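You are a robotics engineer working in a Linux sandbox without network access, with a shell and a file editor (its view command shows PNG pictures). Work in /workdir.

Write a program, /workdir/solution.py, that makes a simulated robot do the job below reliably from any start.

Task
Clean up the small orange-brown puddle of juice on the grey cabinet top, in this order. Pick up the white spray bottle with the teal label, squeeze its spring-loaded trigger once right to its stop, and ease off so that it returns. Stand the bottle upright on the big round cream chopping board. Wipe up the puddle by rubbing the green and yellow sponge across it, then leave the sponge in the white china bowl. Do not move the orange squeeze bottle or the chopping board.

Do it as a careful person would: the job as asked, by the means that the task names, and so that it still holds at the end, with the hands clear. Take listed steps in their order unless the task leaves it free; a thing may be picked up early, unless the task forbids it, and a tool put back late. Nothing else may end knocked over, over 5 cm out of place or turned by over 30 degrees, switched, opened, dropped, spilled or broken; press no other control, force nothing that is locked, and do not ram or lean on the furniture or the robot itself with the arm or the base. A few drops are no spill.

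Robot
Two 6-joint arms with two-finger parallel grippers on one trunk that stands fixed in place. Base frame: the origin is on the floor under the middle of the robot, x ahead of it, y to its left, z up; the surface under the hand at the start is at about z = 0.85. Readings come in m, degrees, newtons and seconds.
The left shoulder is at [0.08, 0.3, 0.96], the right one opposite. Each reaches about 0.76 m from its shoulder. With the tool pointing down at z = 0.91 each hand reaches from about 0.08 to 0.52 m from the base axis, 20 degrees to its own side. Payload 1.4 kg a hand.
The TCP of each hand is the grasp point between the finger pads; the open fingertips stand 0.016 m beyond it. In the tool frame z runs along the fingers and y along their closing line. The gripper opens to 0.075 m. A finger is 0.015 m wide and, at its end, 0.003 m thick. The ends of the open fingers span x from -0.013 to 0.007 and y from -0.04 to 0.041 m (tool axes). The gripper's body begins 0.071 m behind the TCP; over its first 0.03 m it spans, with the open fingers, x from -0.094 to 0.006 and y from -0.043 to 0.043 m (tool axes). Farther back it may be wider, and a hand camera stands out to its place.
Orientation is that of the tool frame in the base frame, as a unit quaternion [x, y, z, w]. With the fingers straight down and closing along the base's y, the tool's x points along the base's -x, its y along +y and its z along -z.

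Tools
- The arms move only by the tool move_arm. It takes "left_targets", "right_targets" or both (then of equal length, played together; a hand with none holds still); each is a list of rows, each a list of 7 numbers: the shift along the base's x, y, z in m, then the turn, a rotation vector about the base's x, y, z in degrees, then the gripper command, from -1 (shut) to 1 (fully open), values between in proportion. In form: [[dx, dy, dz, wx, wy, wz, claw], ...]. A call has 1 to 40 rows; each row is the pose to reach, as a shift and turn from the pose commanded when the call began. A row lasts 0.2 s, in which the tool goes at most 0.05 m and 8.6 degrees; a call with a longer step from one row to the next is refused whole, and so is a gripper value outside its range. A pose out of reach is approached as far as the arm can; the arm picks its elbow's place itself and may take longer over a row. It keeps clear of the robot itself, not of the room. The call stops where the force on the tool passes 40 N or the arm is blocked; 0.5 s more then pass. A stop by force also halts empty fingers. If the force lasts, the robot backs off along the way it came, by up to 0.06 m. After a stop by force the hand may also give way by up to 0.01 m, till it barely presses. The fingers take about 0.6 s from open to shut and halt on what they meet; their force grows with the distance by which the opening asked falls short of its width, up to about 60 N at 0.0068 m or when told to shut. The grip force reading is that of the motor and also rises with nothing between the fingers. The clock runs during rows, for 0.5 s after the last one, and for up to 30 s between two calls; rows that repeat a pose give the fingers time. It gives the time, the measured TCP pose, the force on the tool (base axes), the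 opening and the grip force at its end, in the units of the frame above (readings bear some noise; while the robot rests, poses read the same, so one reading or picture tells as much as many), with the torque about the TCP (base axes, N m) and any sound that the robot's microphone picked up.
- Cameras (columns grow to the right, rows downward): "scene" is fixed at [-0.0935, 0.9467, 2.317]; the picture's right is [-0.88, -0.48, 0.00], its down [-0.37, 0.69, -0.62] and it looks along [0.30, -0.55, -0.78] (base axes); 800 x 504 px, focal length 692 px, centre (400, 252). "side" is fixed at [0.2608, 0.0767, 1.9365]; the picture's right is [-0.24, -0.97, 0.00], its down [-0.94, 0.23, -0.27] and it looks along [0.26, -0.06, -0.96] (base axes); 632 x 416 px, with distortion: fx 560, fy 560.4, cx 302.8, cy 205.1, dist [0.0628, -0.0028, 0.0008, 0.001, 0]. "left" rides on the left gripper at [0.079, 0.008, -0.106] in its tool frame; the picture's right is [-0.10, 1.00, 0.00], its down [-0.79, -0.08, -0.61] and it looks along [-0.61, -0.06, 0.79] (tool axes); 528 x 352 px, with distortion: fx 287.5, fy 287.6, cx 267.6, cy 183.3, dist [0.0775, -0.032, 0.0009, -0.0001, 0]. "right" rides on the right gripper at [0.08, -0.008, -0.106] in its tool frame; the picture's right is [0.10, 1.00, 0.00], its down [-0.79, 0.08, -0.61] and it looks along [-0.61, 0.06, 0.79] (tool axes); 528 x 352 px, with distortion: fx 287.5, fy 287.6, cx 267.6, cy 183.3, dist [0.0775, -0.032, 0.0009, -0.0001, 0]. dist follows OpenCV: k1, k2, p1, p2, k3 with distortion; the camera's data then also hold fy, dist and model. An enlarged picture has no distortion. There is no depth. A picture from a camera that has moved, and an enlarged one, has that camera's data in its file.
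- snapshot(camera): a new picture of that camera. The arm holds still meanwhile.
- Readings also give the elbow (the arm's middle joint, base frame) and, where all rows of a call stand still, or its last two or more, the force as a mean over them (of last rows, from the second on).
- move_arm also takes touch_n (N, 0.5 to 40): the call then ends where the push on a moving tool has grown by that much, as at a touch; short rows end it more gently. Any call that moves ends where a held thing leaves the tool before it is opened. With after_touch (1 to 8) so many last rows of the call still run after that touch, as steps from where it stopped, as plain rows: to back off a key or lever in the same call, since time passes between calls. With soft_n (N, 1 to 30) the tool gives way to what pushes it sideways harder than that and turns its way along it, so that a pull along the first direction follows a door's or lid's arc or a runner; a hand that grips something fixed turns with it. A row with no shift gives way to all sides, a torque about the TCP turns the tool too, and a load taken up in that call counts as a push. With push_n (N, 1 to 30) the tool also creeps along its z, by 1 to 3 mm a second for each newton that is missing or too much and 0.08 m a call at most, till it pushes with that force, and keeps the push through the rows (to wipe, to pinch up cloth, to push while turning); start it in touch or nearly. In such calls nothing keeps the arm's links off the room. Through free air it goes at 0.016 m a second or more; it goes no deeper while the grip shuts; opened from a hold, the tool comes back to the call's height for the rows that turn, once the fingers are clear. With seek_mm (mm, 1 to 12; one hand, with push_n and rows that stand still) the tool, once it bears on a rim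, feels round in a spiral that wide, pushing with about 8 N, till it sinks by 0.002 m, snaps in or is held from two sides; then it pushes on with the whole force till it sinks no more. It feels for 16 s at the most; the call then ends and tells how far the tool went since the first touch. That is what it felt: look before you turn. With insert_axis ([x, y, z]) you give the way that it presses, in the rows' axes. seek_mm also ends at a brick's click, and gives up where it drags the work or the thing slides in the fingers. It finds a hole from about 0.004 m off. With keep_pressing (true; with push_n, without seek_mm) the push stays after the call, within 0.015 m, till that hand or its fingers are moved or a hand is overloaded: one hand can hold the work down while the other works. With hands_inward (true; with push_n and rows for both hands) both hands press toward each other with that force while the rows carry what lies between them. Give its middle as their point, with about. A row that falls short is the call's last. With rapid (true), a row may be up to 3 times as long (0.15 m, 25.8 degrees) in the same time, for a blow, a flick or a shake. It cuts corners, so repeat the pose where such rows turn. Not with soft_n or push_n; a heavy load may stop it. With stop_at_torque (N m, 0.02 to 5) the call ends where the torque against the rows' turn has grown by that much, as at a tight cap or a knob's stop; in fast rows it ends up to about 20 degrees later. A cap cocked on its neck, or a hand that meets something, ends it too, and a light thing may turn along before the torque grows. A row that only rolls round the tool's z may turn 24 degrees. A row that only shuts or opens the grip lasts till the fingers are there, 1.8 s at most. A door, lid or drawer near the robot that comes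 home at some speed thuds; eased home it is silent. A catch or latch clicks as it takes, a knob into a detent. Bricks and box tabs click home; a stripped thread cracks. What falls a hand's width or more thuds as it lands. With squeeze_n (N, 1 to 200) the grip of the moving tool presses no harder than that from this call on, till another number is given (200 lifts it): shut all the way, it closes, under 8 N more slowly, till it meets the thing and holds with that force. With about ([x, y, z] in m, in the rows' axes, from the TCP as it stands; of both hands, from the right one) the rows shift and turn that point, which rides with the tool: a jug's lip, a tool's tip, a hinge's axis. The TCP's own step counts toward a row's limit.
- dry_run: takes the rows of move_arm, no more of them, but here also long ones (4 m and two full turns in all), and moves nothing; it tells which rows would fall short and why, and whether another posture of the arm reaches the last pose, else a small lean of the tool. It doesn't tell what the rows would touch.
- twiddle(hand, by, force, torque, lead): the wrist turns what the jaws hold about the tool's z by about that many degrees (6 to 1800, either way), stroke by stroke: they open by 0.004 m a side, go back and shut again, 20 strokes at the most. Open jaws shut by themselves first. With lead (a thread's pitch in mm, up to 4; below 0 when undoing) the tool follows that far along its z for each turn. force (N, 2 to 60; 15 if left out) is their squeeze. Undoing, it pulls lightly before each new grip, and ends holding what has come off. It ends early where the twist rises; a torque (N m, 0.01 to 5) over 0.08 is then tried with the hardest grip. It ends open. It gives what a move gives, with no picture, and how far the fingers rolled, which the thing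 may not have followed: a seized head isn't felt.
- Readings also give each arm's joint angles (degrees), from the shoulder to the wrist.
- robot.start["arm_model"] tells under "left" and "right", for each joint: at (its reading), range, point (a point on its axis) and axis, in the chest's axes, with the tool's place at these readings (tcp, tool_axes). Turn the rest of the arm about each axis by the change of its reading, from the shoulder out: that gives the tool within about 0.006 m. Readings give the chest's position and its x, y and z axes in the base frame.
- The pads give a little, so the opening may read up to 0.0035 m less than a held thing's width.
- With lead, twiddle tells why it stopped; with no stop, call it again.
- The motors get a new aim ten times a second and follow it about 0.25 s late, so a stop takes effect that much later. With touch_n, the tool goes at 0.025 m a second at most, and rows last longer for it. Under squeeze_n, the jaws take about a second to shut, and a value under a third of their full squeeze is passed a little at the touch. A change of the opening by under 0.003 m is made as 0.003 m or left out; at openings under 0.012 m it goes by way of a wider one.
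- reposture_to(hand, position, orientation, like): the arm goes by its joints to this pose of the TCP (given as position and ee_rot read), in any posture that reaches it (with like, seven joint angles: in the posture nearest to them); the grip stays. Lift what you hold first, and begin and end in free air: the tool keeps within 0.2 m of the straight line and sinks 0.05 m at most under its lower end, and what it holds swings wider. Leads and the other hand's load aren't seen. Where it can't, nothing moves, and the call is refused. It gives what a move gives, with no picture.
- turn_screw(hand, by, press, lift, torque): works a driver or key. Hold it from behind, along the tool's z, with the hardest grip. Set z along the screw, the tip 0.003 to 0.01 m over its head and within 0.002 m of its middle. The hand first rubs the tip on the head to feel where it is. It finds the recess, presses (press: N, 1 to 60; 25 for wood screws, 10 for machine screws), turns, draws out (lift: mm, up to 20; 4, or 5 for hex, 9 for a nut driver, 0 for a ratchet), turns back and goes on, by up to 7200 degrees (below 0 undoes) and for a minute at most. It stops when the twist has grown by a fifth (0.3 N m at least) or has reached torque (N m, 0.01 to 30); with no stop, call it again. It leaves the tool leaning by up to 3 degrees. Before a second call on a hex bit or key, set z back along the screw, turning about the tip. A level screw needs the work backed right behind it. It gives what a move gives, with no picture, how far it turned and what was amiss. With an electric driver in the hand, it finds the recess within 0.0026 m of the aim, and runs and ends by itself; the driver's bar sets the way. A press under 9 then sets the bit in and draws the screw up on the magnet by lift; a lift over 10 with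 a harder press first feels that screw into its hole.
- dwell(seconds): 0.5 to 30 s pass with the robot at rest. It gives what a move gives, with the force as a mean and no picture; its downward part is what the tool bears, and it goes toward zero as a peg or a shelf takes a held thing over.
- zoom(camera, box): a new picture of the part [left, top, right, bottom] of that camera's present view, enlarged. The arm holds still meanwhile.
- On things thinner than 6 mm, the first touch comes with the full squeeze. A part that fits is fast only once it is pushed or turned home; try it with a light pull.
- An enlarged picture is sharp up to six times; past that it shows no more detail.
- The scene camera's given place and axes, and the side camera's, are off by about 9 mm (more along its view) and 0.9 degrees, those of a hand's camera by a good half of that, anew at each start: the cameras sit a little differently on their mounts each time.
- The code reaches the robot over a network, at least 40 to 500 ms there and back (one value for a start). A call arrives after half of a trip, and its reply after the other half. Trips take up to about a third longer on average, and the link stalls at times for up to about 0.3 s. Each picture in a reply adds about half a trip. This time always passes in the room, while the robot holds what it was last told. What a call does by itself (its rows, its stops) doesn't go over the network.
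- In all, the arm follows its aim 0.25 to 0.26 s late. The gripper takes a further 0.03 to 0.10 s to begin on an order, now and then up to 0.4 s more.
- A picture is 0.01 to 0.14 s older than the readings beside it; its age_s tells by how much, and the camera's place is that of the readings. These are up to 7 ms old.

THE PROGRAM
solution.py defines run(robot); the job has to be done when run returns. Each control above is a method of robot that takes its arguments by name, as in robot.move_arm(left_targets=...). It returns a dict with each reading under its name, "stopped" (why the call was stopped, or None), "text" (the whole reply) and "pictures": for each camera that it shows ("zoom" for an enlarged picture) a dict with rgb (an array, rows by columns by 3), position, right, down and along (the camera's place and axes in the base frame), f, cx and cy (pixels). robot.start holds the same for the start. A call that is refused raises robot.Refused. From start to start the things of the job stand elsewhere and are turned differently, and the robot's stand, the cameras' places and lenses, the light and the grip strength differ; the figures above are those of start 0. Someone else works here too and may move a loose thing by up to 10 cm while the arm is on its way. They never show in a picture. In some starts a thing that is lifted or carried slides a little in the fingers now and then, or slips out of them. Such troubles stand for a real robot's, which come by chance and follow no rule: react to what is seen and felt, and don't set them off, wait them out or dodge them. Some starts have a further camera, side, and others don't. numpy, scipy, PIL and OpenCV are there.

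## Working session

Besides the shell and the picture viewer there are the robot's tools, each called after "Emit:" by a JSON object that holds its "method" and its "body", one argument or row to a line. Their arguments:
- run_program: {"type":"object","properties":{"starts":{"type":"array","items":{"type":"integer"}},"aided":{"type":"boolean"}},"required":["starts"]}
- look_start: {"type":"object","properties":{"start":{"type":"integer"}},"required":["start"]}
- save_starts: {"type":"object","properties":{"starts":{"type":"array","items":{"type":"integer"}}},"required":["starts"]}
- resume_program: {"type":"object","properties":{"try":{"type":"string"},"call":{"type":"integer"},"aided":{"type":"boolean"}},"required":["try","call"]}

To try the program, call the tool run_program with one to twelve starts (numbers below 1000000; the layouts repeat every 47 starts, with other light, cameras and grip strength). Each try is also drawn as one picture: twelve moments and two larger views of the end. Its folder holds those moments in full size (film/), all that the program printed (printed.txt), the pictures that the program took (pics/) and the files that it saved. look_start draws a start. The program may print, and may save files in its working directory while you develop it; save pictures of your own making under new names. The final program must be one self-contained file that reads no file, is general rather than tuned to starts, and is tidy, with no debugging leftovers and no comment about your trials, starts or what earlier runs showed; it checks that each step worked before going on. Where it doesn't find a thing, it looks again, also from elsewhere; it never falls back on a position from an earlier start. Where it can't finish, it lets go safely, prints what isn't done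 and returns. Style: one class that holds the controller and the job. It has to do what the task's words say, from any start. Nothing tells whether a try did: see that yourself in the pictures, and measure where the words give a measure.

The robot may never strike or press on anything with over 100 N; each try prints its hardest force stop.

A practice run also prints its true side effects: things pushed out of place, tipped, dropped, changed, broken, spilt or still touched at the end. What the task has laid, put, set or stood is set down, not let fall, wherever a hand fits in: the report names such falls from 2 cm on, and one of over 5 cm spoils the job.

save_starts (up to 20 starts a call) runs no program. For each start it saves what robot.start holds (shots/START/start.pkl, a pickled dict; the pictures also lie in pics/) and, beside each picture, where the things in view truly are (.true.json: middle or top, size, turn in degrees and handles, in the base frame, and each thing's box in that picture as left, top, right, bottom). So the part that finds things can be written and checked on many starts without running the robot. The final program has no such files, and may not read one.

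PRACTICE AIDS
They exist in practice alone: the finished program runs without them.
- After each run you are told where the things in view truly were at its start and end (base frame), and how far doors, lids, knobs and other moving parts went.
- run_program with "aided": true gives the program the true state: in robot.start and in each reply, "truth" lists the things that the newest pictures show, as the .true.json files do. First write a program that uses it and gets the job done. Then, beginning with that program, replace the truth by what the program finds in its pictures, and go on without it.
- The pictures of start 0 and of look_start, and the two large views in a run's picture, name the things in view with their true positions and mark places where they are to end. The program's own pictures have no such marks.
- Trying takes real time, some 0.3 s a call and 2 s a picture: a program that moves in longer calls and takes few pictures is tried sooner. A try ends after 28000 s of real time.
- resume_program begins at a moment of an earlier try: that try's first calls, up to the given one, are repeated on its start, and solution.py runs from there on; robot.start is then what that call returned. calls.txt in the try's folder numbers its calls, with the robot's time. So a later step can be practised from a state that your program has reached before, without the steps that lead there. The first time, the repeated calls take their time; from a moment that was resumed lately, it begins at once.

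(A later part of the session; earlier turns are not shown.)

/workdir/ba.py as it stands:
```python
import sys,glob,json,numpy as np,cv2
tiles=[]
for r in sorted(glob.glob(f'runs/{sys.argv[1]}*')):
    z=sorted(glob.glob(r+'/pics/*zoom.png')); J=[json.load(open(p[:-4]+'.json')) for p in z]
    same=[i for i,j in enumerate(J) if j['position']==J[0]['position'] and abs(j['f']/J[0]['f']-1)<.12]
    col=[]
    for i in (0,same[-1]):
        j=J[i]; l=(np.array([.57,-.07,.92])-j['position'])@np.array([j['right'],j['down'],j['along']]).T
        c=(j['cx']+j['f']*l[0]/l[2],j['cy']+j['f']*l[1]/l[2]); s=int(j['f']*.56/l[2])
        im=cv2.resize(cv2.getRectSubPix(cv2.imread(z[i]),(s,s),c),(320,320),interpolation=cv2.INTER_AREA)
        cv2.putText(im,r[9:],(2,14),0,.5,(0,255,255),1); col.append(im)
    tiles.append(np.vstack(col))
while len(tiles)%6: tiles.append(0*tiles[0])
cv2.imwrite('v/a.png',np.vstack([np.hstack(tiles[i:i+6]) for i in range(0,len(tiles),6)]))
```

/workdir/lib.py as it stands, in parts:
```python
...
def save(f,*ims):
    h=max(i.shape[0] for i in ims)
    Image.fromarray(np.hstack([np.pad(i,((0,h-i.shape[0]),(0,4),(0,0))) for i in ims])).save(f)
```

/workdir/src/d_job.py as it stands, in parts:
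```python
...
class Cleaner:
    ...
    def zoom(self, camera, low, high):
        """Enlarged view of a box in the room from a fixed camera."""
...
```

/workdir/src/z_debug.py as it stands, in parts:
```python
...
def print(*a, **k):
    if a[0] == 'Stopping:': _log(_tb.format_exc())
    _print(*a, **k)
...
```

Emit:
{"method": "run_program", "body": {
  "starts": [76,77,78,79,80,81,82,83,84,85,86,87]
}}

```text
start 76: the program ran to its end; ended at 182 s after 85 calls; force stops 0; side effects: none; picture: runs/059_start76/film.png
truly, at the start (base frame, m): spray bottle middle [0.639, -0.121, 0.985], turned 70.0 degrees; spray bottle trigger middle [0.627, -0.156, 1.075], turned to -0.0 degrees (shut 0.0, open 20.0); chopping board middle [0.566, 0.187, 0.858], turned 91.0 degrees; sponge middle [0.492, -0.274, 0.867]; china bowl middle [0.735, -0.329, 0.878], turned -175.0 degrees; chilli squeeze bottle middle [0.53, -0.405, 0.955], turned 95.0 degrees; cabinet drawer middle [0.549, 0.183, 0.688], slid to 0.0 (shut 0.0, open 0.26); sink scraper middle [0.628, 0.446, 0.859], turned -88.0 degrees; dish soap bottle middle [0.782, 0.482, 0.957], turned -40.0 degrees; tall cabinet door middle [0.444, -0.221, 0.466], turned to 0.0 degrees (shut 0.0, open 88.0); freezer door middle [0.337, -0.715, 1.005], turned to 0.0 degrees (shut 0.0, open 110.0)
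truly, at the end (base frame, m): spray bottle middle [0.549, 0.164, 1.001], turned 47.0 degrees; spray bottle trigger middle [0.524, 0.137, 1.092], turned to -0.0 degrees (shut 0.0, open 20.0); chopping board middle [0.566, 0.187, 0.858], turned 91.0 degrees; sponge middle [0.739, -0.327, 0.877]; china bowl middle [0.735, -0.329, 0.878], turned -175.0 degrees; chilli squeeze bottle middle [0.53, -0.405, 0.955], turned 95.0 degrees; spice jar middle [0.463, -0.528, 1.28], turned -118.0 degrees; spice jar middle [0.515, -0.496, 1.278], turned -115.0 degrees; sink scraper middle [0.628, 0.446, 0.859], turned -88.0 degrees; spice jar lid middle [0.463, -0.528, 1.327], turned -118.0 degrees; spice jar lid middle [0.515, -0.496, 1.323], turned -115.0 degrees; cabinet drawer middle [0.549, 0.183, 0.688], slid to 0.0 (shut 0.0, open 0.26)
truly, parts that move: spray bottle trigger turns from 0 (shut) to 20 (open) degrees: -0 at the start, -0 to 20 on the way, -0 at the end; cabinet drawer slides from 0 (shut) to 260 (open) mm: 0 at the start, 0 to 0 on the way, 0 at the end; tall cabinet door turns from 0 (shut) to 88 (open) degrees: 0 at the start, 0 to 0 on the way, 0 at the end; freezer door turns from 0 (shut) to 110 (open) degrees: 0 at the start, 0 to 0 on the way, 0 at the end; sink tap knob turns from 0 (shut) to 120 (open) degrees: 0 at the start, 0 to 0 on the way, 0 at the end
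The job is done.

start 77: the program ran to its end; ended at 174 s after 93 calls; force stops 0; side effects: none; picture: runs/059_start77/film.png
truly, at the start (base frame, m): spray bottle middle [0.58, -0.114, 0.985], turned -178.0 degrees; spray bottle trigger middle [0.617, -0.112, 1.075], turned to -0.0 degrees (shut 0.0, open 20.0); chopping board middle [0.637, 0.135, 0.858], turned 179.0 degrees; sponge middle [0.504, -0.244, 0.866]; china bowl middle [0.655, -0.281, 0.878], turned -87.0 degrees; chilli squeeze bottle middle [0.497, -0.362, 0.955], turned 106.0 degrees; cabinet drawer middle [0.499, 0.183, 0.688], slid to 0.0 (shut 0.0, open 0.26); sink scraper middle [0.578, 0.446, 0.859], turned -88.0 degrees; dish soap bottle middle [0.732, 0.482, 0.957], turned -40.0 degrees; freezer door middle [0.287, -0.715, 1.005], turned to 0.0 degrees (shut 0.0, open 110.0); tall cabinet door middle [0.394, -0.221, 0.466], turned to 0.0 degrees (shut 0.0, open 88.0); sink colander middle [0.525, 0.722, 0.818], turned -90.0 degrees
truly, at the end (base frame, m): spray bottle middle [0.599, 0.093, 1.001], turned -147.0 degrees; spray bottle trigger middle [0.63, 0.113, 1.092], turned to -0.0 degrees (shut 0.0, open 20.0); chopping board middle [0.637, 0.135, 0.858], turned 179.0 degrees; sponge middle [0.662, -0.28, 0.878]; china bowl middle [0.655, -0.281, 0.878], turned -87.0 degrees; chilli squeeze bottle middle [0.497, -0.362, 0.955], turned 106.0 degrees; spice jar middle [0.465, -0.496, 1.278], turned -115.0 degrees; spice jar middle [0.413, -0.528, 1.28], turned -118.0 degrees; sink scraper middle [0.578, 0.446, 0.859], turned -88.0 degrees; spice jar lid middle [0.465, -0.496, 1.323], turned -115.0 degrees; spice jar lid middle [0.413, -0.528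, 1.327], turned -118.0 degrees; cabinet drawer middle [0.499, 0.183, 0.688], slid to 0.0 (shut 0.0, open 0.26); spice jar middle [0.52, -0.533, 1.284], turned -110.0 degrees; spice jar middle [0.472, -0.572, 1.28], turned -120.0 degrees
truly, parts that move: spray bottle trigger turns from 0 (shut) to 20 (open) degrees: -0 at the start, -0 to 20 on the way, -0 at the end; cabinet drawer slides from 0 (shut) to 260 (open) mm: 0 at the start, 0 to 0 on the way, 0 at the end; freezer door turns from 0 (shut) to 110 (open) degrees: 0 at the start, 0 to 0 on the way, 0 at the end; tall cabinet door turns from 0 (shut) to 88 (open) degrees: 0 at the start, 0 to 0 on the way, 0 at the end
The job is done.

start 78: the program ran to its end; ended at 174 s after 89 calls; force stops 0; side effects: none; picture: runs/059_start78/film.png
truly, at the start (base frame, m): spray bottle middle [0.593, -0.062, 0.985], turned -177.0 degrees; spray bottle trigger middle [0.63, -0.06, 1.075], turned to -0.0 degrees (shut 0.0, open 20.0); chopping board middle [0.562, 0.177, 0.858], turned 5.0 degrees; sponge middle [0.422, -0.219, 0.867]; china bowl middle [0.678, -0.233, 0.878], turned -96.0 degrees; chilli squeeze bottle middle [0.513, -0.332, 0.955], turned -54.0 degrees; cabinet drawer middle [0.499, 0.233, 0.688], slid to 0.0 (shut 0.0, open 0.26); sink scraper middle [0.578, 0.496, 0.859], turned -88.0 degrees; freezer door middle [0.287, -0.665, 1.005], turned to 0.0 degrees (shut 0.0, open 110.0); dish soap bottle middle [0.732, 0.532, 0.957], turned -40.0 degrees; tall cabinet door middle [0.394, -0.171, 0.466], turned to 0.0 degrees (shut 0.0, open 88.0); spice jar middle [0.413, -0.478, 1.28], turned -118.0 degrees; spice jar middle [0.465, -0.446, 1.278], turned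 -115.0 degrees
truly, at the end (base frame, m): spray bottle middle [0.56, 0.152, 1.001], turned -139.0 degrees; spray bottle trigger middle [0.587, 0.176, 1.092], turned to -0.0 degrees (shut 0.0, open 20.0); chopping board middle [0.562, 0.177, 0.858], turned 5.0 degrees; sponge middle [0.683, -0.234, 0.877]; china bowl middle [0.678, -0.233, 0.878], turned -96.0 degrees; chilli squeeze bottle middle [0.513, -0.332, 0.955], turned -54.0 degrees; spice jar middle [0.465, -0.446, 1.278], turned -115.0 degrees; spice jar middle [0.413, -0.478, 1.28], turned -118.0 degrees; spice jar lid middle [0.465, -0.446, 1.323], turned -115.0 degrees; spice jar lid middle [0.413, -0.478, 1.327], turned -118.0 degrees; spice jar middle [0.392, -0.54, 1.278], turned -132.0 degrees; cabinet drawer middle [0.499, 0.233, 0.688], slid to 0.0 (shut 0.0, open 0.26); spice jar middle [0.52, -0.483, 1.284], turned -110.0 degrees; spice jar middle [0.472, -0.522, 1.28], turned -120.0 degrees; sink scraper middle [0.578, 0.496, 0.859], turned -88.0 degrees; spice jar lid middle [0.472, -0.522, 1.327], turned -120.0 degrees
truly, parts that move: spray bottle trigger turns from 0 (shut) to 20 (open) degrees: -0 at the start, -0 to 20 on the way, -0 at the end; cabinet drawer slides from 0 (shut) to 260 (open) mm: 0 at the start, 0 to 0 on the way, 0 at the end; freezer door turns from 0 (shut) to 110 (open) degrees: 0 at the start, 0 to 0 on the way, 0 at the end; tall cabinet door turns from 0 (shut) to 88 (open) degrees: 0 at the start, 0 to 0 on the way, 0 at the end
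The job is done.

start 79: the program ran to its end; ended at 164 s after 88 calls; force stops 0; side effects: none; picture: runs/059_start79/film.png
truly, at the start (base frame, m): spray bottle middle [0.691, -0.032, 0.985], turned 93.0 degrees; spray bottle trigger middle [0.693, -0.069, 1.075], turned to -0.0 degrees (shut 0.0, open 20.0); chopping board middle [0.646, 0.264, 0.858], turned 164.0 degrees; sponge middle [0.549, -0.171, 0.866]; china bowl middle [0.759, -0.264, 0.878], turned -101.0 degrees; chilli squeeze bottle middle [0.537, -0.302, 0.956], turned 138.0 degrees; cabinet drawer middle [0.599, 0.283, 0.688], slid to 0.0 (shut 0.0, open 0.26); sink scraper middle [0.678, 0.546, 0.859], turned -88.0 degrees; freezer door middle [0.387, -0.615, 1.005], turned to 0.0 degrees (shut 0.0, open 110.0); tall cabinet door middle [0.494, -0.121, 0.466], turned to 0.0 degrees (shut 0.0, open 88.0)
truly, at the end (base frame, m): spray bottle middle [0.657, 0.248, 1.001], turned 140.0 degrees; spray bottle trigger middle [0.686, 0.224, 1.091], turned to -0.0 degrees (shut 0.0, open 20.0); chopping board middle [0.646, 0.264, 0.858], turned 164.0 degrees; sponge middle [0.763, -0.267, 0.877]; china bowl middle [0.759, -0.264, 0.878], turned -101.0 degrees; chilli squeeze bottle middle [0.537, -0.302, 0.956], turned 138.0 degrees; spice jar middle [0.513, -0.428, 1.28], turned -118.0 degrees; spice jar middle [0.565, -0.396, 1.278], turned -115.0 degrees; spice jar lid middle [0.513, -0.428, 1.327], turned -118.0 degrees; spice jar middle [0.492, -0.49, 1.278], turned -132.0 degrees; freezer door middle [0.387, -0.615, 1.005], turned to 0.0 degrees (shut 0.0, open 110.0); spice jar lid middle [0.565, -0.396, 1.323], turned -115.0 degrees; spice jar lid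 middle [0.492, -0.49, 1.323], turned -132.0 degrees; spice jar middle [0.572, -0.472, 1.28], turned -120.0 degrees
truly, parts that move: spray bottle trigger turns from 0 (shut) to 20 (open) degrees: -0 at the start, -0 to 20 on the way, -0 at the end; cabinet drawer slides from 0 (shut) to 260 (open) mm: 0 at the start, 0 to 0 on the way, 0 at the end; freezer door turns from 0 (shut) to 110 (open) degrees: 0 at the start, 0 to 0 on the way, 0 at the end; tall cabinet door turns from 0 (shut) to 88 (open) degrees: 0 at the start, 0 to 0 on the way, 0 at the end
The job is done.

start 80: the program ran to its end; ended at 180 s after 85 calls; force stops 0; side effects: none; picture: runs/059_start80/film.png
truly, at the start (base frame, m): spray bottle middle [0.654, -0.068, 0.985], turned 35.0 degrees; spray bottle trigger middle [0.624, -0.089, 1.075], turned to -0.0 degrees (shut 0.0, open 20.0); chopping board middle [0.645, 0.198, 0.858], turned -174.0 degrees; sponge middle [0.484, -0.251, 0.867]; china bowl middle [0.719, -0.287, 0.878], turned -67.0 degrees; chilli squeeze bottle middle [0.577, -0.353, 0.955], turned -174.0 degrees; cabinet drawer middle [0.549, 0.233, 0.688], slid to 0.0 (shut 0.0, open 0.26); sink scraper middle [0.628, 0.496, 0.859], turned -88.0 degrees; freezer door middle [0.337, -0.665, 1.005], turned to 0.0 degrees (shut 0.0, open 110.0); spice jar middle [0.515, -0.446, 1.278], turned -115.0 degrees; spice jar middle [0.463, -0.478, 1.28], turned -118.0 degrees; tall cabinet door middle [0.444, -0.171, 0.466], turned to 0.0 degrees (shut 0.0, open 88.0)
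truly, at the end (base frame, m): spray bottle middle [0.6, 0.144, 1.001], turned 41.0 degrees; spray bottle trigger middle [0.572, 0.12, 1.092], turned to -0.0 degrees (shut 0.0, open 20.0); chopping board middle [0.645, 0.198, 0.858], turned -174.0 degrees; sponge middle [0.724, -0.287, 0.877]; china bowl middle [0.719, -0.287, 0.878], turned -67.0 degrees; chilli squeeze bottle middle [0.577, -0.353, 0.955], turned -174.0 degrees; spice jar middle [0.463, -0.478, 1.28], turned -118.0 degrees; spice jar middle [0.515, -0.446, 1.278], turned -115.0 degrees; spice jar lid middle [0.463, -0.478, 1.327], turned -118.0 degrees; spice jar lid middle [0.515, -0.446, 1.323], turned -115.0 degrees; spice jar middle [0.442, -0.54, 1.278], turned -132.0 degrees; spice jar lid middle [0.442, -0.54, 1.323], turned -132.0 degrees; spice jar middle [0.522, -0.522, 1.28], turned -120.0 degrees; spice jar middle [0.57, -0.483, 1.284], turned -110.0 degrees; cabinet drawer middle [0.549, 0.233, 0.688], slid to 0.0 (shut 0.0, open 0.26); freezer door middle [0.337, -0.665, 1.005], turned to 0.0 degrees (shut 0.0, open 110.0)
truly, parts that move: spray bottle trigger turns from 0 (shut) to 20 (open) degrees: -0 at the start, -0 to 20 on the way, -0 at the end; cabinet drawer slides from 0 (shut) to 260 (open) mm: 0 at the start, 0 to 0 on the way, 0 at the end; freezer door turns from 0 (shut) to 110 (open) degrees: 0 at the start, 0 to 0 on the way, 0 at the end; tall cabinet door turns from 0 (shut) to 88 (open) degrees: 0 at the start, 0 to 0 on the way, 0 at the end
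The job is done.

start 81: the program ran to its end; ended at 169 s after 93 calls; force stops 0; side effects: none; picture: runs/059_start81/film.png
truly, at the start (base frame, m): spray bottle middle [0.66, -0.071, 0.985], turned -176.0 degrees; spray bottle trigger middle [0.697, -0.068, 1.075], turned to -0.0 degrees (shut 0.0, open 20.0); chopping board middle [0.644, 0.214, 0.858], turned 100.0 degrees; sponge middle [0.48, -0.206, 0.867]; china bowl middle [0.693, -0.226, 0.878], turned -142.0 degrees; chilli squeeze bottle middle [0.528, -0.316, 0.955], turned 110.0 degrees; cabinet drawer middle [0.549, 0.233, 0.688], slid to 0.0 (shut 0.0, open 0.26); sink scraper middle [0.628, 0.496, 0.859], turned -88.0 degrees; freezer door middle [0.337, -0.665, 1.005], turned to 0.0 degrees (shut 0.0, open 110.0); dish soap bottle middle [0.782, 0.532, 0.957], turned -40.0 degrees
truly, at the end (base frame, m): spray bottle middle [0.583, 0.165, 1.001], turned -139.0 degrees; spray bottle trigger middle [0.611, 0.189, 1.092], turned to -0.0 degrees (shut 0.0, open 20.0); chopping board middle [0.644, 0.214, 0.858], turned 100.0 degrees; sponge middle [0.695, -0.225, 0.875]; china bowl middle [0.693, -0.226, 0.878], turned -142.0 degrees; chilli squeeze bottle middle [0.528, -0.316, 0.955], turned 110.0 degrees; spice jar middle [0.463, -0.478, 1.28], turned -118.0 degrees; spice jar middle [0.515, -0.446, 1.278], turned -115.0 degrees; spice jar lid middle [0.463, -0.478, 1.327], turned -118.0 degrees; spice jar lid middle [0.515, -0.446, 1.323], turned -115.0 degrees; spice jar middle [0.442, -0.54, 1.278], turned -132.0 degrees; spice jar lid middle [0.442, -0.54, 1.323], turned -132.0 degrees; cabinet drawer middle [0.549, 0.233, 0.688], slid to 0.0 (shut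 0.0, open 0.26); spice jar middle [0.57, -0.483, 1.284], turned -110.0 degrees
truly, parts that move: spray bottle trigger turns from 0 (shut) to 20 (open) degrees: -0 at the start, -0 to 20 on the way, -0 at the end; cabinet drawer slides from 0 (shut) to 260 (open) mm: 0 at the start, 0 to 0 on the way, 0 at the end; freezer door turns from 0 (shut) to 110 (open) degrees: 0 at the start, 0 to 0 on the way, 0 at the end; tall cabinet door turns from 0 (shut) to 88 (open) degrees: 0 at the start, 0 to 0 on the way, 0 at the end
The job is done.

start 82: the program ran to its end; ended at 190 s after 92 calls; force stops 0; side effects: none; picture: runs/059_start82/film.png
truly, at the start (base frame, m): spray bottle middle [0.651, -0.058, 0.985], turned -17.0 degrees; spray bottle trigger middle [0.616, -0.047, 1.075], turned to -0.0 degrees (shut 0.0, open 20.0); chopping board middle [0.638, 0.246, 0.858], turned 4.0 degrees; sponge middle [0.508, -0.188, 0.866]; china bowl middle [0.715, -0.271, 0.878], turned -156.0 degrees; chilli squeeze bottle middle [0.49, -0.346, 0.956], turned -124.0 degrees; cabinet drawer middle [0.549, 0.233, 0.688], slid to 0.0 (shut 0.0, open 0.26); sink scraper middle [0.628, 0.496, 0.859], turned -88.0 degrees; freezer door middle [0.337, -0.665, 1.005], turned to 0.0 degrees (shut 0.0, open 110.0)
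truly, at the end (base frame, m): spray bottle middle [0.645, 0.248, 1.001], turned -24.0 degrees; spray bottle trigger middle [0.611, 0.263, 1.092], turned to -0.0 degrees (shut 0.0, open 20.0); chopping board middle [0.638, 0.246, 0.858], turned 5.0 degrees; sponge middle [0.721, -0.269, 0.877]; china bowl middle [0.715, -0.271, 0.878], turned -156.0 degrees; chilli squeeze bottle middle [0.49, -0.346, 0.956], turned -124.0 degrees; spice jar middle [0.463, -0.478, 1.28], turned -118.0 degrees; spice jar middle [0.515, -0.446, 1.278], turned -115.0 degrees; spice jar lid middle [0.463, -0.478, 1.327], turned -118.0 degrees; spice jar lid middle [0.515, -0.446, 1.323], turned -115.0 degrees; spice jar middle [0.442, -0.54, 1.278], turned -132.0 degrees; spice jar middle [0.522, -0.522, 1.28], turned -120.0 degrees; spice jar middle [0.57, -0.483, 1.284], turned -110.0 degrees; freezer door middle [0.337, -0.665, 1.005], turned to 0.0 degrees (shut 0.0, open 110.0)
truly, parts that move: spray bottle trigger turns from 0 (shut) to 20 (open) degrees: -0 at the start, -0 to 20 on the way, -0 at the end; cabinet drawer slides from 0 (shut) to 260 (open) mm: 0 at the start, 0 to 0 on the way, 0 at the end; freezer door turns from 0 (shut) to 110 (open) degrees: 0 at the start, 0 to 0 on the way, 0 at the end; sink tap knob turns from 0 (shut) to 120 (open) degrees: 0 at the start, 0 to 0 on the way, 0 at the end; tall cabinet door turns from 0 (shut) to 88 (open) degrees: 0 at the start, 0 to 0 on the way, 0 at the end
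The job is done.

start 83: the program ran to its end; ended at 167 s after 89 calls; force stops 0; side effects: none; picture: runs/059_start83/film.png
truly, at the start (base frame, m): spray bottle middle [0.656, -0.124, 0.985], turned -179.0 degrees; spray bottle trigger middle [0.693, -0.123, 1.075], turned to -0.0 degrees (shut 0.0, open 20.0); chopping board middle [0.582, 0.197, 0.858], turned -3.0 degrees; sponge middle [0.502, -0.249, 0.866]; china bowl middle [0.718, -0.274, 0.878], turned 112.0 degrees; chilli squeeze bottle middle [0.463, -0.386, 0.956], turned -70.0 degrees; cabinet drawer middle [0.549, 0.183, 0.688], slid to 0.0 (shut 0.0, open 0.26); sink scraper middle [0.628, 0.446, 0.859], turned -88.0 degrees; dish soap bottle middle [0.782, 0.482, 0.957], turned -40.0 degrees; freezer door middle [0.337, -0.715, 1.005], turned to 0.0 degrees (shut 0.0, open 110.0); tall cabinet door middle [0.444, -0.221, 0.466], turned to 0.0 degrees (shut 0.0, open 88.0)
truly, at the end (base frame, m): spray bottle middle [0.549, 0.156, 1.001], turned -139.0 degrees; spray bottle trigger middle [0.577, 0.18, 1.092], turned to -0.0 degrees (shut 0.0, open 20.0); chopping board middle [0.582, 0.197, 0.858], turned -3.0 degrees; sponge middle [0.725, -0.268, 0.879]; china bowl middle [0.718, -0.274, 0.878], turned 112.0 degrees; chilli squeeze bottle middle [0.463, -0.386, 0.956], turned -70.0 degrees; spice jar middle [0.463, -0.528, 1.28], turned -118.0 degrees; spice jar middle [0.515, -0.496, 1.278], turned -115.0 degrees; sink scraper middle [0.628, 0.446, 0.859], turned -88.0 degrees; spice jar lid middle [0.515, -0.496, 1.323], turned -115.0 degrees; spice jar lid middle [0.463, -0.528, 1.327], turned -118.0 degrees; cabinet drawer middle [0.549, 0.183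, 0.688], slid to 0.0 (shut 0.0, open 0.26)
truly, parts that move: spray bottle trigger turns from 0 (shut) to 20 (open) degrees: -0 at the start, -0 to 20 on the way, -0 at the end; cabinet drawer slides from 0 (shut) to 260 (open) mm: 0 at the start, 0 to 0 on the way, 0 at the end; freezer door turns from 0 (shut) to 110 (open) degrees: 0 at the start, 0 to 0 on the way, 0 at the end; tall cabinet door turns from 0 (shut) to 88 (open) degrees: 0 at the start, 0 to 0 on the way, 0 at the end
The job is done.

start 84: the program ran to its end; ended at 159 s after 88 calls; force stops 0; side effects: none; picture: runs/059_start84/film.png
truly, at the start (base frame, m): spray bottle middle [0.641, -0.089, 0.985], turned -17.0 degrees; spray bottle trigger middle [0.606, -0.078, 1.075], turned to -0.0 degrees (shut 0.0, open 20.0); chopping board middle [0.601, 0.202, 0.858], turned 93.0 degrees; sponge middle [0.494, -0.212, 0.866]; china bowl middle [0.71, -0.256, 0.878], turned 169.0 degrees; chilli squeeze bottle middle [0.492, -0.318, 0.956], turned 116.0 degrees; cabinet drawer middle [0.549, 0.233, 0.688], slid to 0.0 (shut 0.0, open 0.26); sink scraper middle [0.628, 0.496, 0.859], turned -88.0 degrees; freezer door middle [0.337, -0.665, 1.005], turned to 0.0 degrees (shut 0.0, open 110.0)
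truly, at the end (base frame, m): spray bottle middle [0.557, 0.174, 1.001], turned 41.0 degrees; spray bottle trigger middle [0.529, 0.149, 1.092], turned to -0.0 degrees (shut 0.0, open 20.0); chopping board middle [0.601, 0.202, 0.858], turned 93.0 degrees; sponge middle [0.715, -0.261, 0.877]; china bowl middle [0.71, -0.256, 0.878], turned 169.0 degrees; chilli squeeze bottle middle [0.492, -0.318, 0.956], turned 116.0 degrees; spice jar middle [0.463, -0.478, 1.28], turned -118.0 degrees; spice jar middle [0.515, -0.446, 1.278], turned -115.0 degrees; spice jar lid middle [0.463, -0.478, 1.327], turned -118.0 degrees; spice jar lid middle [0.515, -0.446, 1.323], turned -115.0 degrees; spice jar middle [0.57, -0.483, 1.284], turned -110.0 degrees; freezer door middle [0.337, -0.665, 1.005], turned to 0.0 degrees (shut 0.0, open 110.0)
truly, parts that move: spray bottle trigger turns from 0 (shut) to 20 (open) degrees: -0 at the start, -0 to 20 on the way, -0 at the end; cabinet drawer slides from 0 (shut) to 260 (open) mm: 0 at the start, 0 to 0 on the way, 0 at the end; freezer door turns from 0 (shut) to 110 (open) degrees: 0 at the start, 0 to 0 on the way, 0 at the end; tall cabinet door turns from 0 (shut) to 88 (open) degrees: 0 at the start, 0 to 0 on the way, 0 at the end
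The job is done.

start 85: the program ran to its end; ended at 193 s after 113 calls; force stops 0; side effects: none; picture: runs/059_start85/film.png
truly, at the start (base frame, m): spray bottle middle [0.607, -0.07, 0.985], turned 145.0 degrees; spray bottle trigger middle [0.637, -0.091, 1.075], turned to -0.0 degrees (shut 0.0, open 20.0); chopping board middle [0.542, 0.205, 0.858], turned 99.0 degrees; sponge middle [0.445, -0.222, 0.87]; china bowl middle [0.61, -0.253, 0.878], turned -12.0 degrees; chilli squeeze bottle middle [0.449, -0.329, 0.955], turned -166.0 degrees; cabinet drawer middle [0.499, 0.233, 0.688], slid to 0.0 (shut 0.0, open 0.26); sink scraper middle [0.578, 0.496, 0.859], turned -88.0 degrees; dish soap bottle middle [0.732, 0.532, 0.957], turned -40.0 degrees; tall cabinet door middle [0.394, -0.171, 0.466], turned to 0.0 degrees (shut 0.0, open 88.0)
truly, at the end (base frame, m): spray bottle middle [0.535, 0.195, 1.001], turned 142.0 degrees; spray bottle trigger middle [0.564, 0.172, 1.091], turned to -0.0 degrees (shut 0.0, open 20.0); chopping board middle [0.542, 0.205, 0.858], turned 99.0 degrees; sponge middle [0.612, -0.255, 0.876]; china bowl middle [0.61, -0.253, 0.878], turned -12.0 degrees; chilli squeeze bottle middle [0.449, -0.329, 0.955], turned -166.0 degrees; spice jar middle [0.465, -0.446, 1.278], turned -115.0 degrees; spice jar middle [0.413, -0.478, 1.28], turned -118.0 degrees; spice jar lid middle [0.465, -0.446, 1.323], turned -115.0 degrees; spice jar lid middle [0.413, -0.478, 1.327], turned -118.0 degrees; spice jar middle [0.392, -0.54, 1.278], turned -132.0 degrees; cabinet drawer middle [0.499, 0.233, 0.688], slid to 0.0 (shut 0.0, open 0.26); spice jar middle [0.52, -0.483, 1.284], turned -110.0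 degrees; spice jar middle [0.472, -0.522, 1.28], turned -120.0 degrees; sink scraper middle [0.578, 0.496, 0.859], turned -88.0 degrees; spice jar lid middle [0.392, -0.54, 1.323], turned -132.0 degrees
truly, parts that move: spray bottle trigger turns from 0 (shut) to 20 (open) degrees: -0 at the start, -0 to 20 on the way, -0 at the end; cabinet drawer slides from 0 (shut) to 260 (open) mm: 0 at the start, 0 to 0 on the way, 0 at the end; tall cabinet door turns from 0 (shut) to 88 (open) degrees: 0 at the start, 0 to 0 on the way, 0 at the end; sink tap knob turns from 0 (shut) to 120 (open) degrees: 0 at the start, 0 to 0 on the way, 0 at the end
The spray bottle slipped out of the left hand.
The job is done.

start 86: the program ran to its end; ended at 160 s after 84 calls; force stops 0; side effects: none; picture: runs/059_start86/film.png
truly, at the start (base frame, m): spray bottle middle [0.647, -0.053, 0.985], turned -4.0 degrees; spray bottle trigger middle [0.61, -0.05, 1.075], turned to -0.0 degrees (shut 0.0, open 20.0); chopping board middle [0.623, 0.22, 0.858], turned 79.0 degrees; sponge middle [0.56, -0.202, 0.866]; china bowl middle [0.741, -0.24, 0.878], turned 101.0 degrees; chilli squeeze bottle middle [0.506, -0.313, 0.955], turned -3.0 degrees; cabinet drawer middle [0.549, 0.233, 0.688], slid to 0.0 (shut 0.0, open 0.26); sink scraper middle [0.628, 0.496, 0.859], turned -88.0 degrees; freezer door middle [0.337, -0.665, 1.005], turned to 0.0 degrees (shut 0.0, open 110.0)
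truly, at the end (base frame, m): spray bottle middle [0.574, 0.176, 1.001], turned 41.0 degrees; spray bottle trigger middle [0.546, 0.152, 1.092], turned to -0.0 degrees (shut 0.0, open 20.0); chopping board middle [0.623, 0.22, 0.858], turned 79.0 degrees; sponge middle [0.746, -0.237, 0.877]; china bowl middle [0.741, -0.24, 0.878], turned 101.0 degrees; chilli squeeze bottle middle [0.506, -0.313, 0.955], turned -3.0 degrees; spice jar middle [0.463, -0.478, 1.28], turned -118.0 degrees; spice jar middle [0.515, -0.446, 1.278], turned -115.0 degrees; spice jar lid middle [0.463, -0.478, 1.327], turned -118.0 degrees; spice jar lid middle [0.515, -0.446, 1.323], turned -115.0 degrees; spice jar middle [0.442, -0.54, 1.278], turned -132.0 degrees; spice jar lid middle [0.442, -0.54, 1.323], turned -132.0 degrees; spice jar middle [0.522, -0.522, 1.28], turned -120.0 degrees; spice jar middle [0.57, -0.483, 1.284], turned -110.0 degrees; freezer door middle [0.337, -0.665, 1.005], turned to 0.0 degrees (shut 0.0, open 110.0)
truly, parts that move: spray bottle trigger turns from 0 (shut) to 20 (open) degrees: -0 at the start, -0 to 20 on the way, -0 at the end; cabinet drawer slides from 0 (shut) to 260 (open) mm: 0 at the start, 0 to 0 on the way, 0 at the end; freezer door turns from 0 (shut) to 110 (open) degrees: 0 at the start, 0 to 0 on the way, 0 at the end; tall cabinet door turns from 0 (shut) to 88 (open) degrees: 0 at the start, 0 to 0 on the way, 0 at the end
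The job is done.

start 87: the program ran to its end; ended at 166 s after 90 calls; force stops 0; side effects: none; picture: runs/059_start87/film.png
truly, at the start (base frame, m): spray bottle middle [0.639, -0.077, 0.985], turned -66.0 degrees; spray bottle trigger middle [0.624, -0.043, 1.075], turned to -0.0 degrees (shut 0.0, open 20.0); chopping board middle [0.633, 0.203, 0.858], turned 8.0 degrees; sponge middle [0.488, -0.248, 0.867]; china bowl middle [0.683, -0.261, 0.878], turned 55.0 degrees; chilli squeeze bottle middle [0.489, -0.355, 0.956], turned 117.0 degrees; cabinet drawer middle [0.549, 0.233, 0.688], slid to 0.0 (shut 0.0, open 0.26); sink scraper middle [0.628, 0.496, 0.859], turned -88.0 degrees; freezer door middle [0.337, -0.665, 1.005], turned to 0.0 degrees (shut 0.0, open 110.0)
truly, at the end (base frame, m): spray bottle middle [0.632, 0.195, 1.001], turned -49.0 degrees; spray bottle trigger middle [0.607, 0.223, 1.092], turned to -0.0 degrees (shut 0.0, open 20.0); chopping board middle [0.633, 0.203, 0.858], turned 8.0 degrees; sponge middle [0.687, -0.26, 0.876]; china bowl middle [0.683, -0.261, 0.878], turned 55.0 degrees; chilli squeeze bottle middle [0.489, -0.355, 0.956], turned 117.0 degrees; spice jar middle [0.463, -0.478, 1.28], turned -118.0 degrees; spice jar middle [0.515, -0.446, 1.278], turned -115.0 degrees; spice jar lid middle [0.463, -0.478, 1.327], turned -118.0 degrees; spice jar lid middle [0.515, -0.446, 1.323], turned -115.0 degrees; spice jar middle [0.442, -0.54, 1.278], turned -132.0 degrees; spice jar middle [0.522, -0.522, 1.28], turned -120.0 degrees; spice jar lid middle [0.442, -0.54, 1.323], turned -132.0 degrees; freezer door middle [0.337, -0.665, 1.005], turned to 0.0 degrees (shut 0.0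, open 110.0); spice jar middle [0.57, -0.483, 1.284], turned -110.0 degrees
truly, parts that move: spray bottle trigger turns from 0 (shut) to 20 (open) degrees: -0 at the start, -0 to 20 on the way, -0 at the end; cabinet drawer slides from 0 (shut) to 260 (open) mm: 0 at the start, 0 to 0 on the way, 0 at the end; freezer door turns from 0 (shut) to 110 (open) degrees: 0 at the start, 0 to 0 on the way, 0 at the end; sink tap knob turns from 0 (shut) to 120 (open) degrees: 0 at the start, 0 to 0 on the way, 0 at the end; tall cabinet door turns from 0 (shut) to 88 (open) degrees: 0 at the start, 0 to 0 on the way, 0 at the end
The job is done.
```

```bash
cd /workdir && python ba.py 059 && cmp solution.py old/final_059.py && echo same
```

```text
same
```

View /workdir/v/a.png

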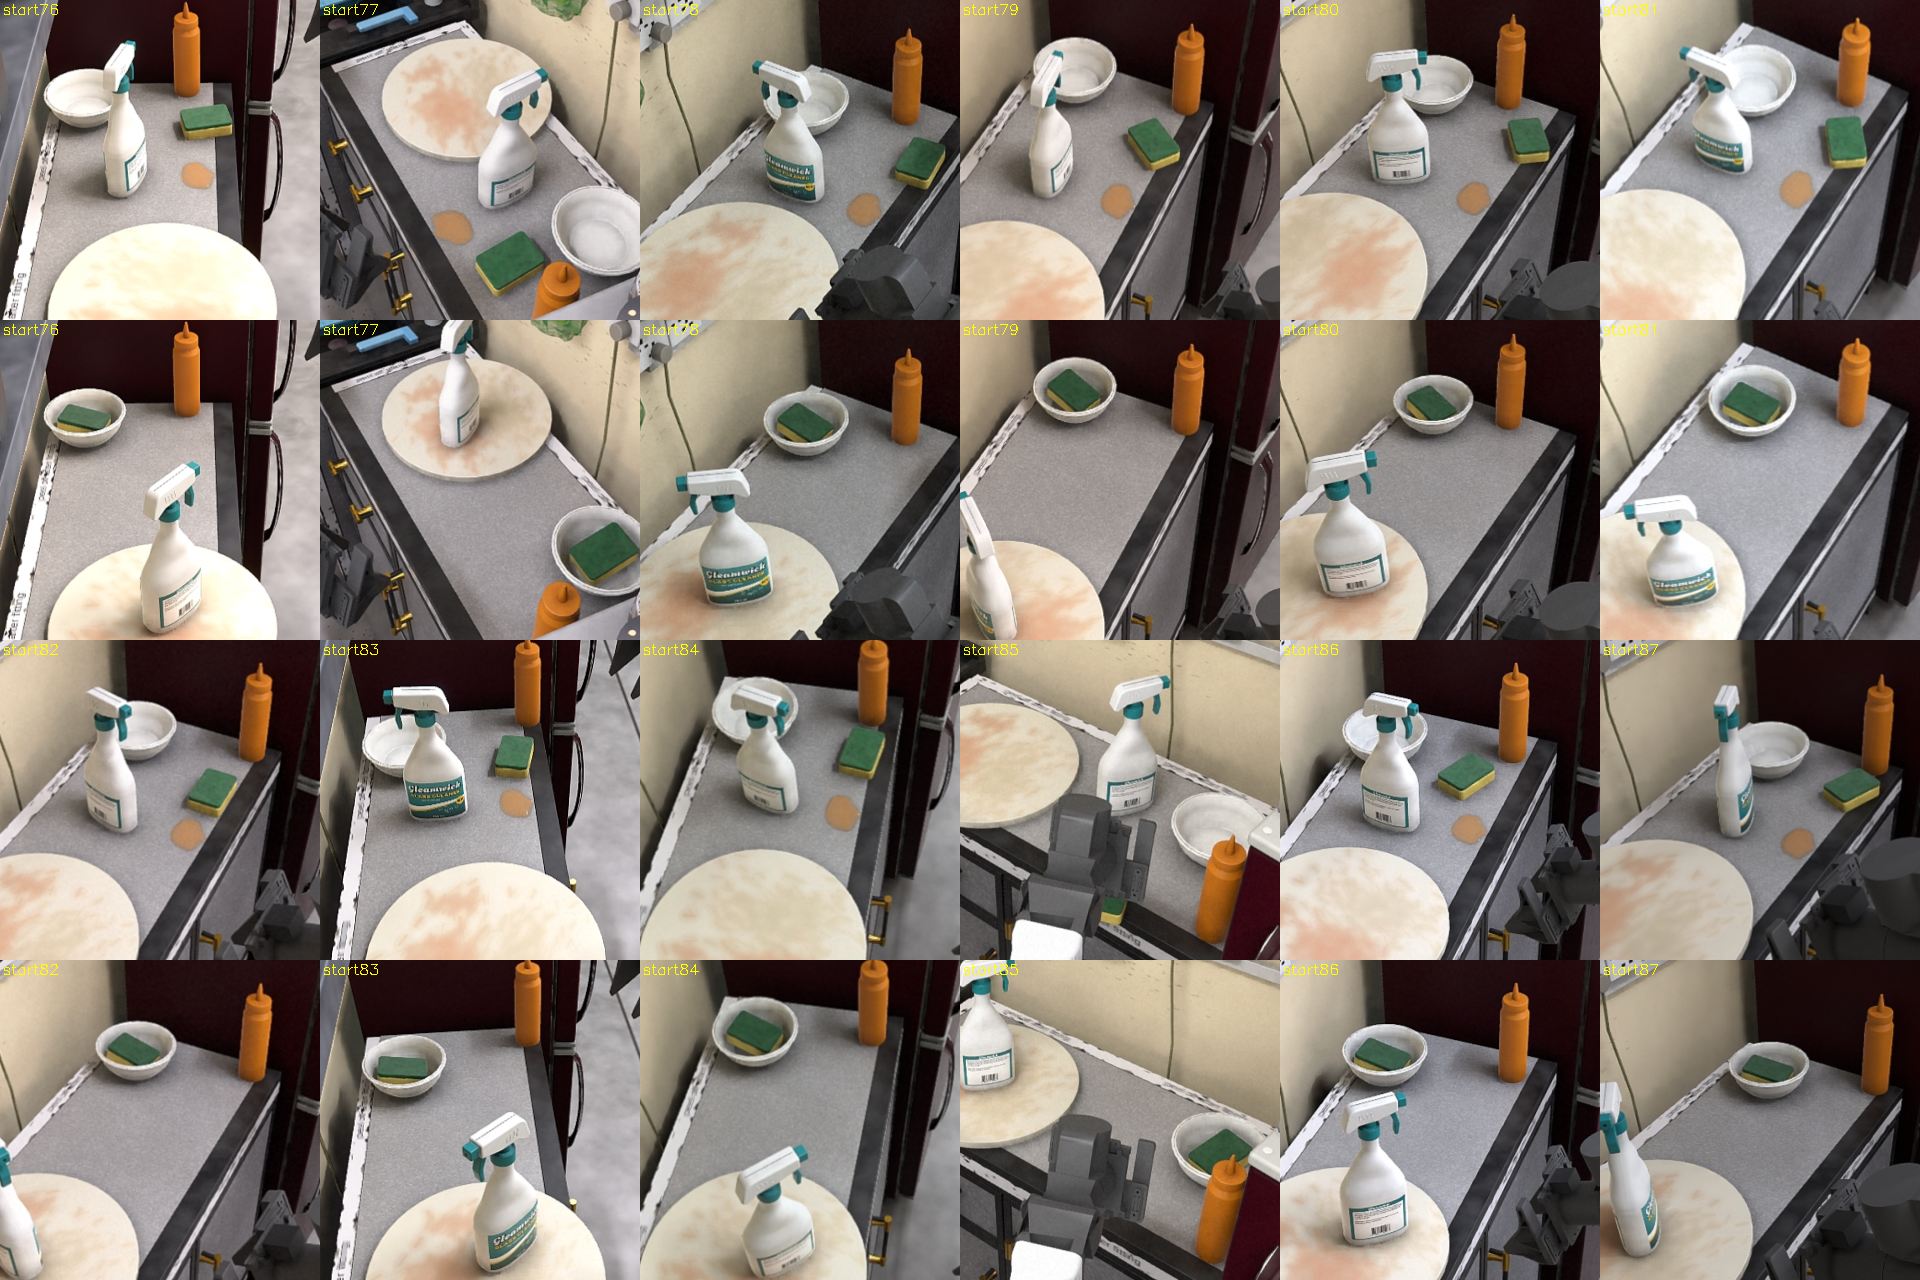

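```bash
cd /workdir && python - <<'E'
from PIL import Image
import glob
fs=sorted(glob.glob('runs/059_start85/pics/*zoom.png'))
last_hand=sorted(glob.glob('runs/059_start85/pics/*right.png'))[-1]
after=[f for f in fs if f>last_hand]
sel=[fs[1]]+after[:2]
W=Image.new('RGB',(1500,340))
for i,f in enumerate(sel):
    im=Image.open(f).convert('RGB'); im.thumbnail((500,340)); W.paste(im,(i*500,0))
W.save('v/b.png'); print(sel)
E
```

```text
['runs/059_start85/pics/011_zoom.png', 'runs/059_start85/pics/120_zoom.png', 'runs/059_start85/pics/121_zoom.png']
```

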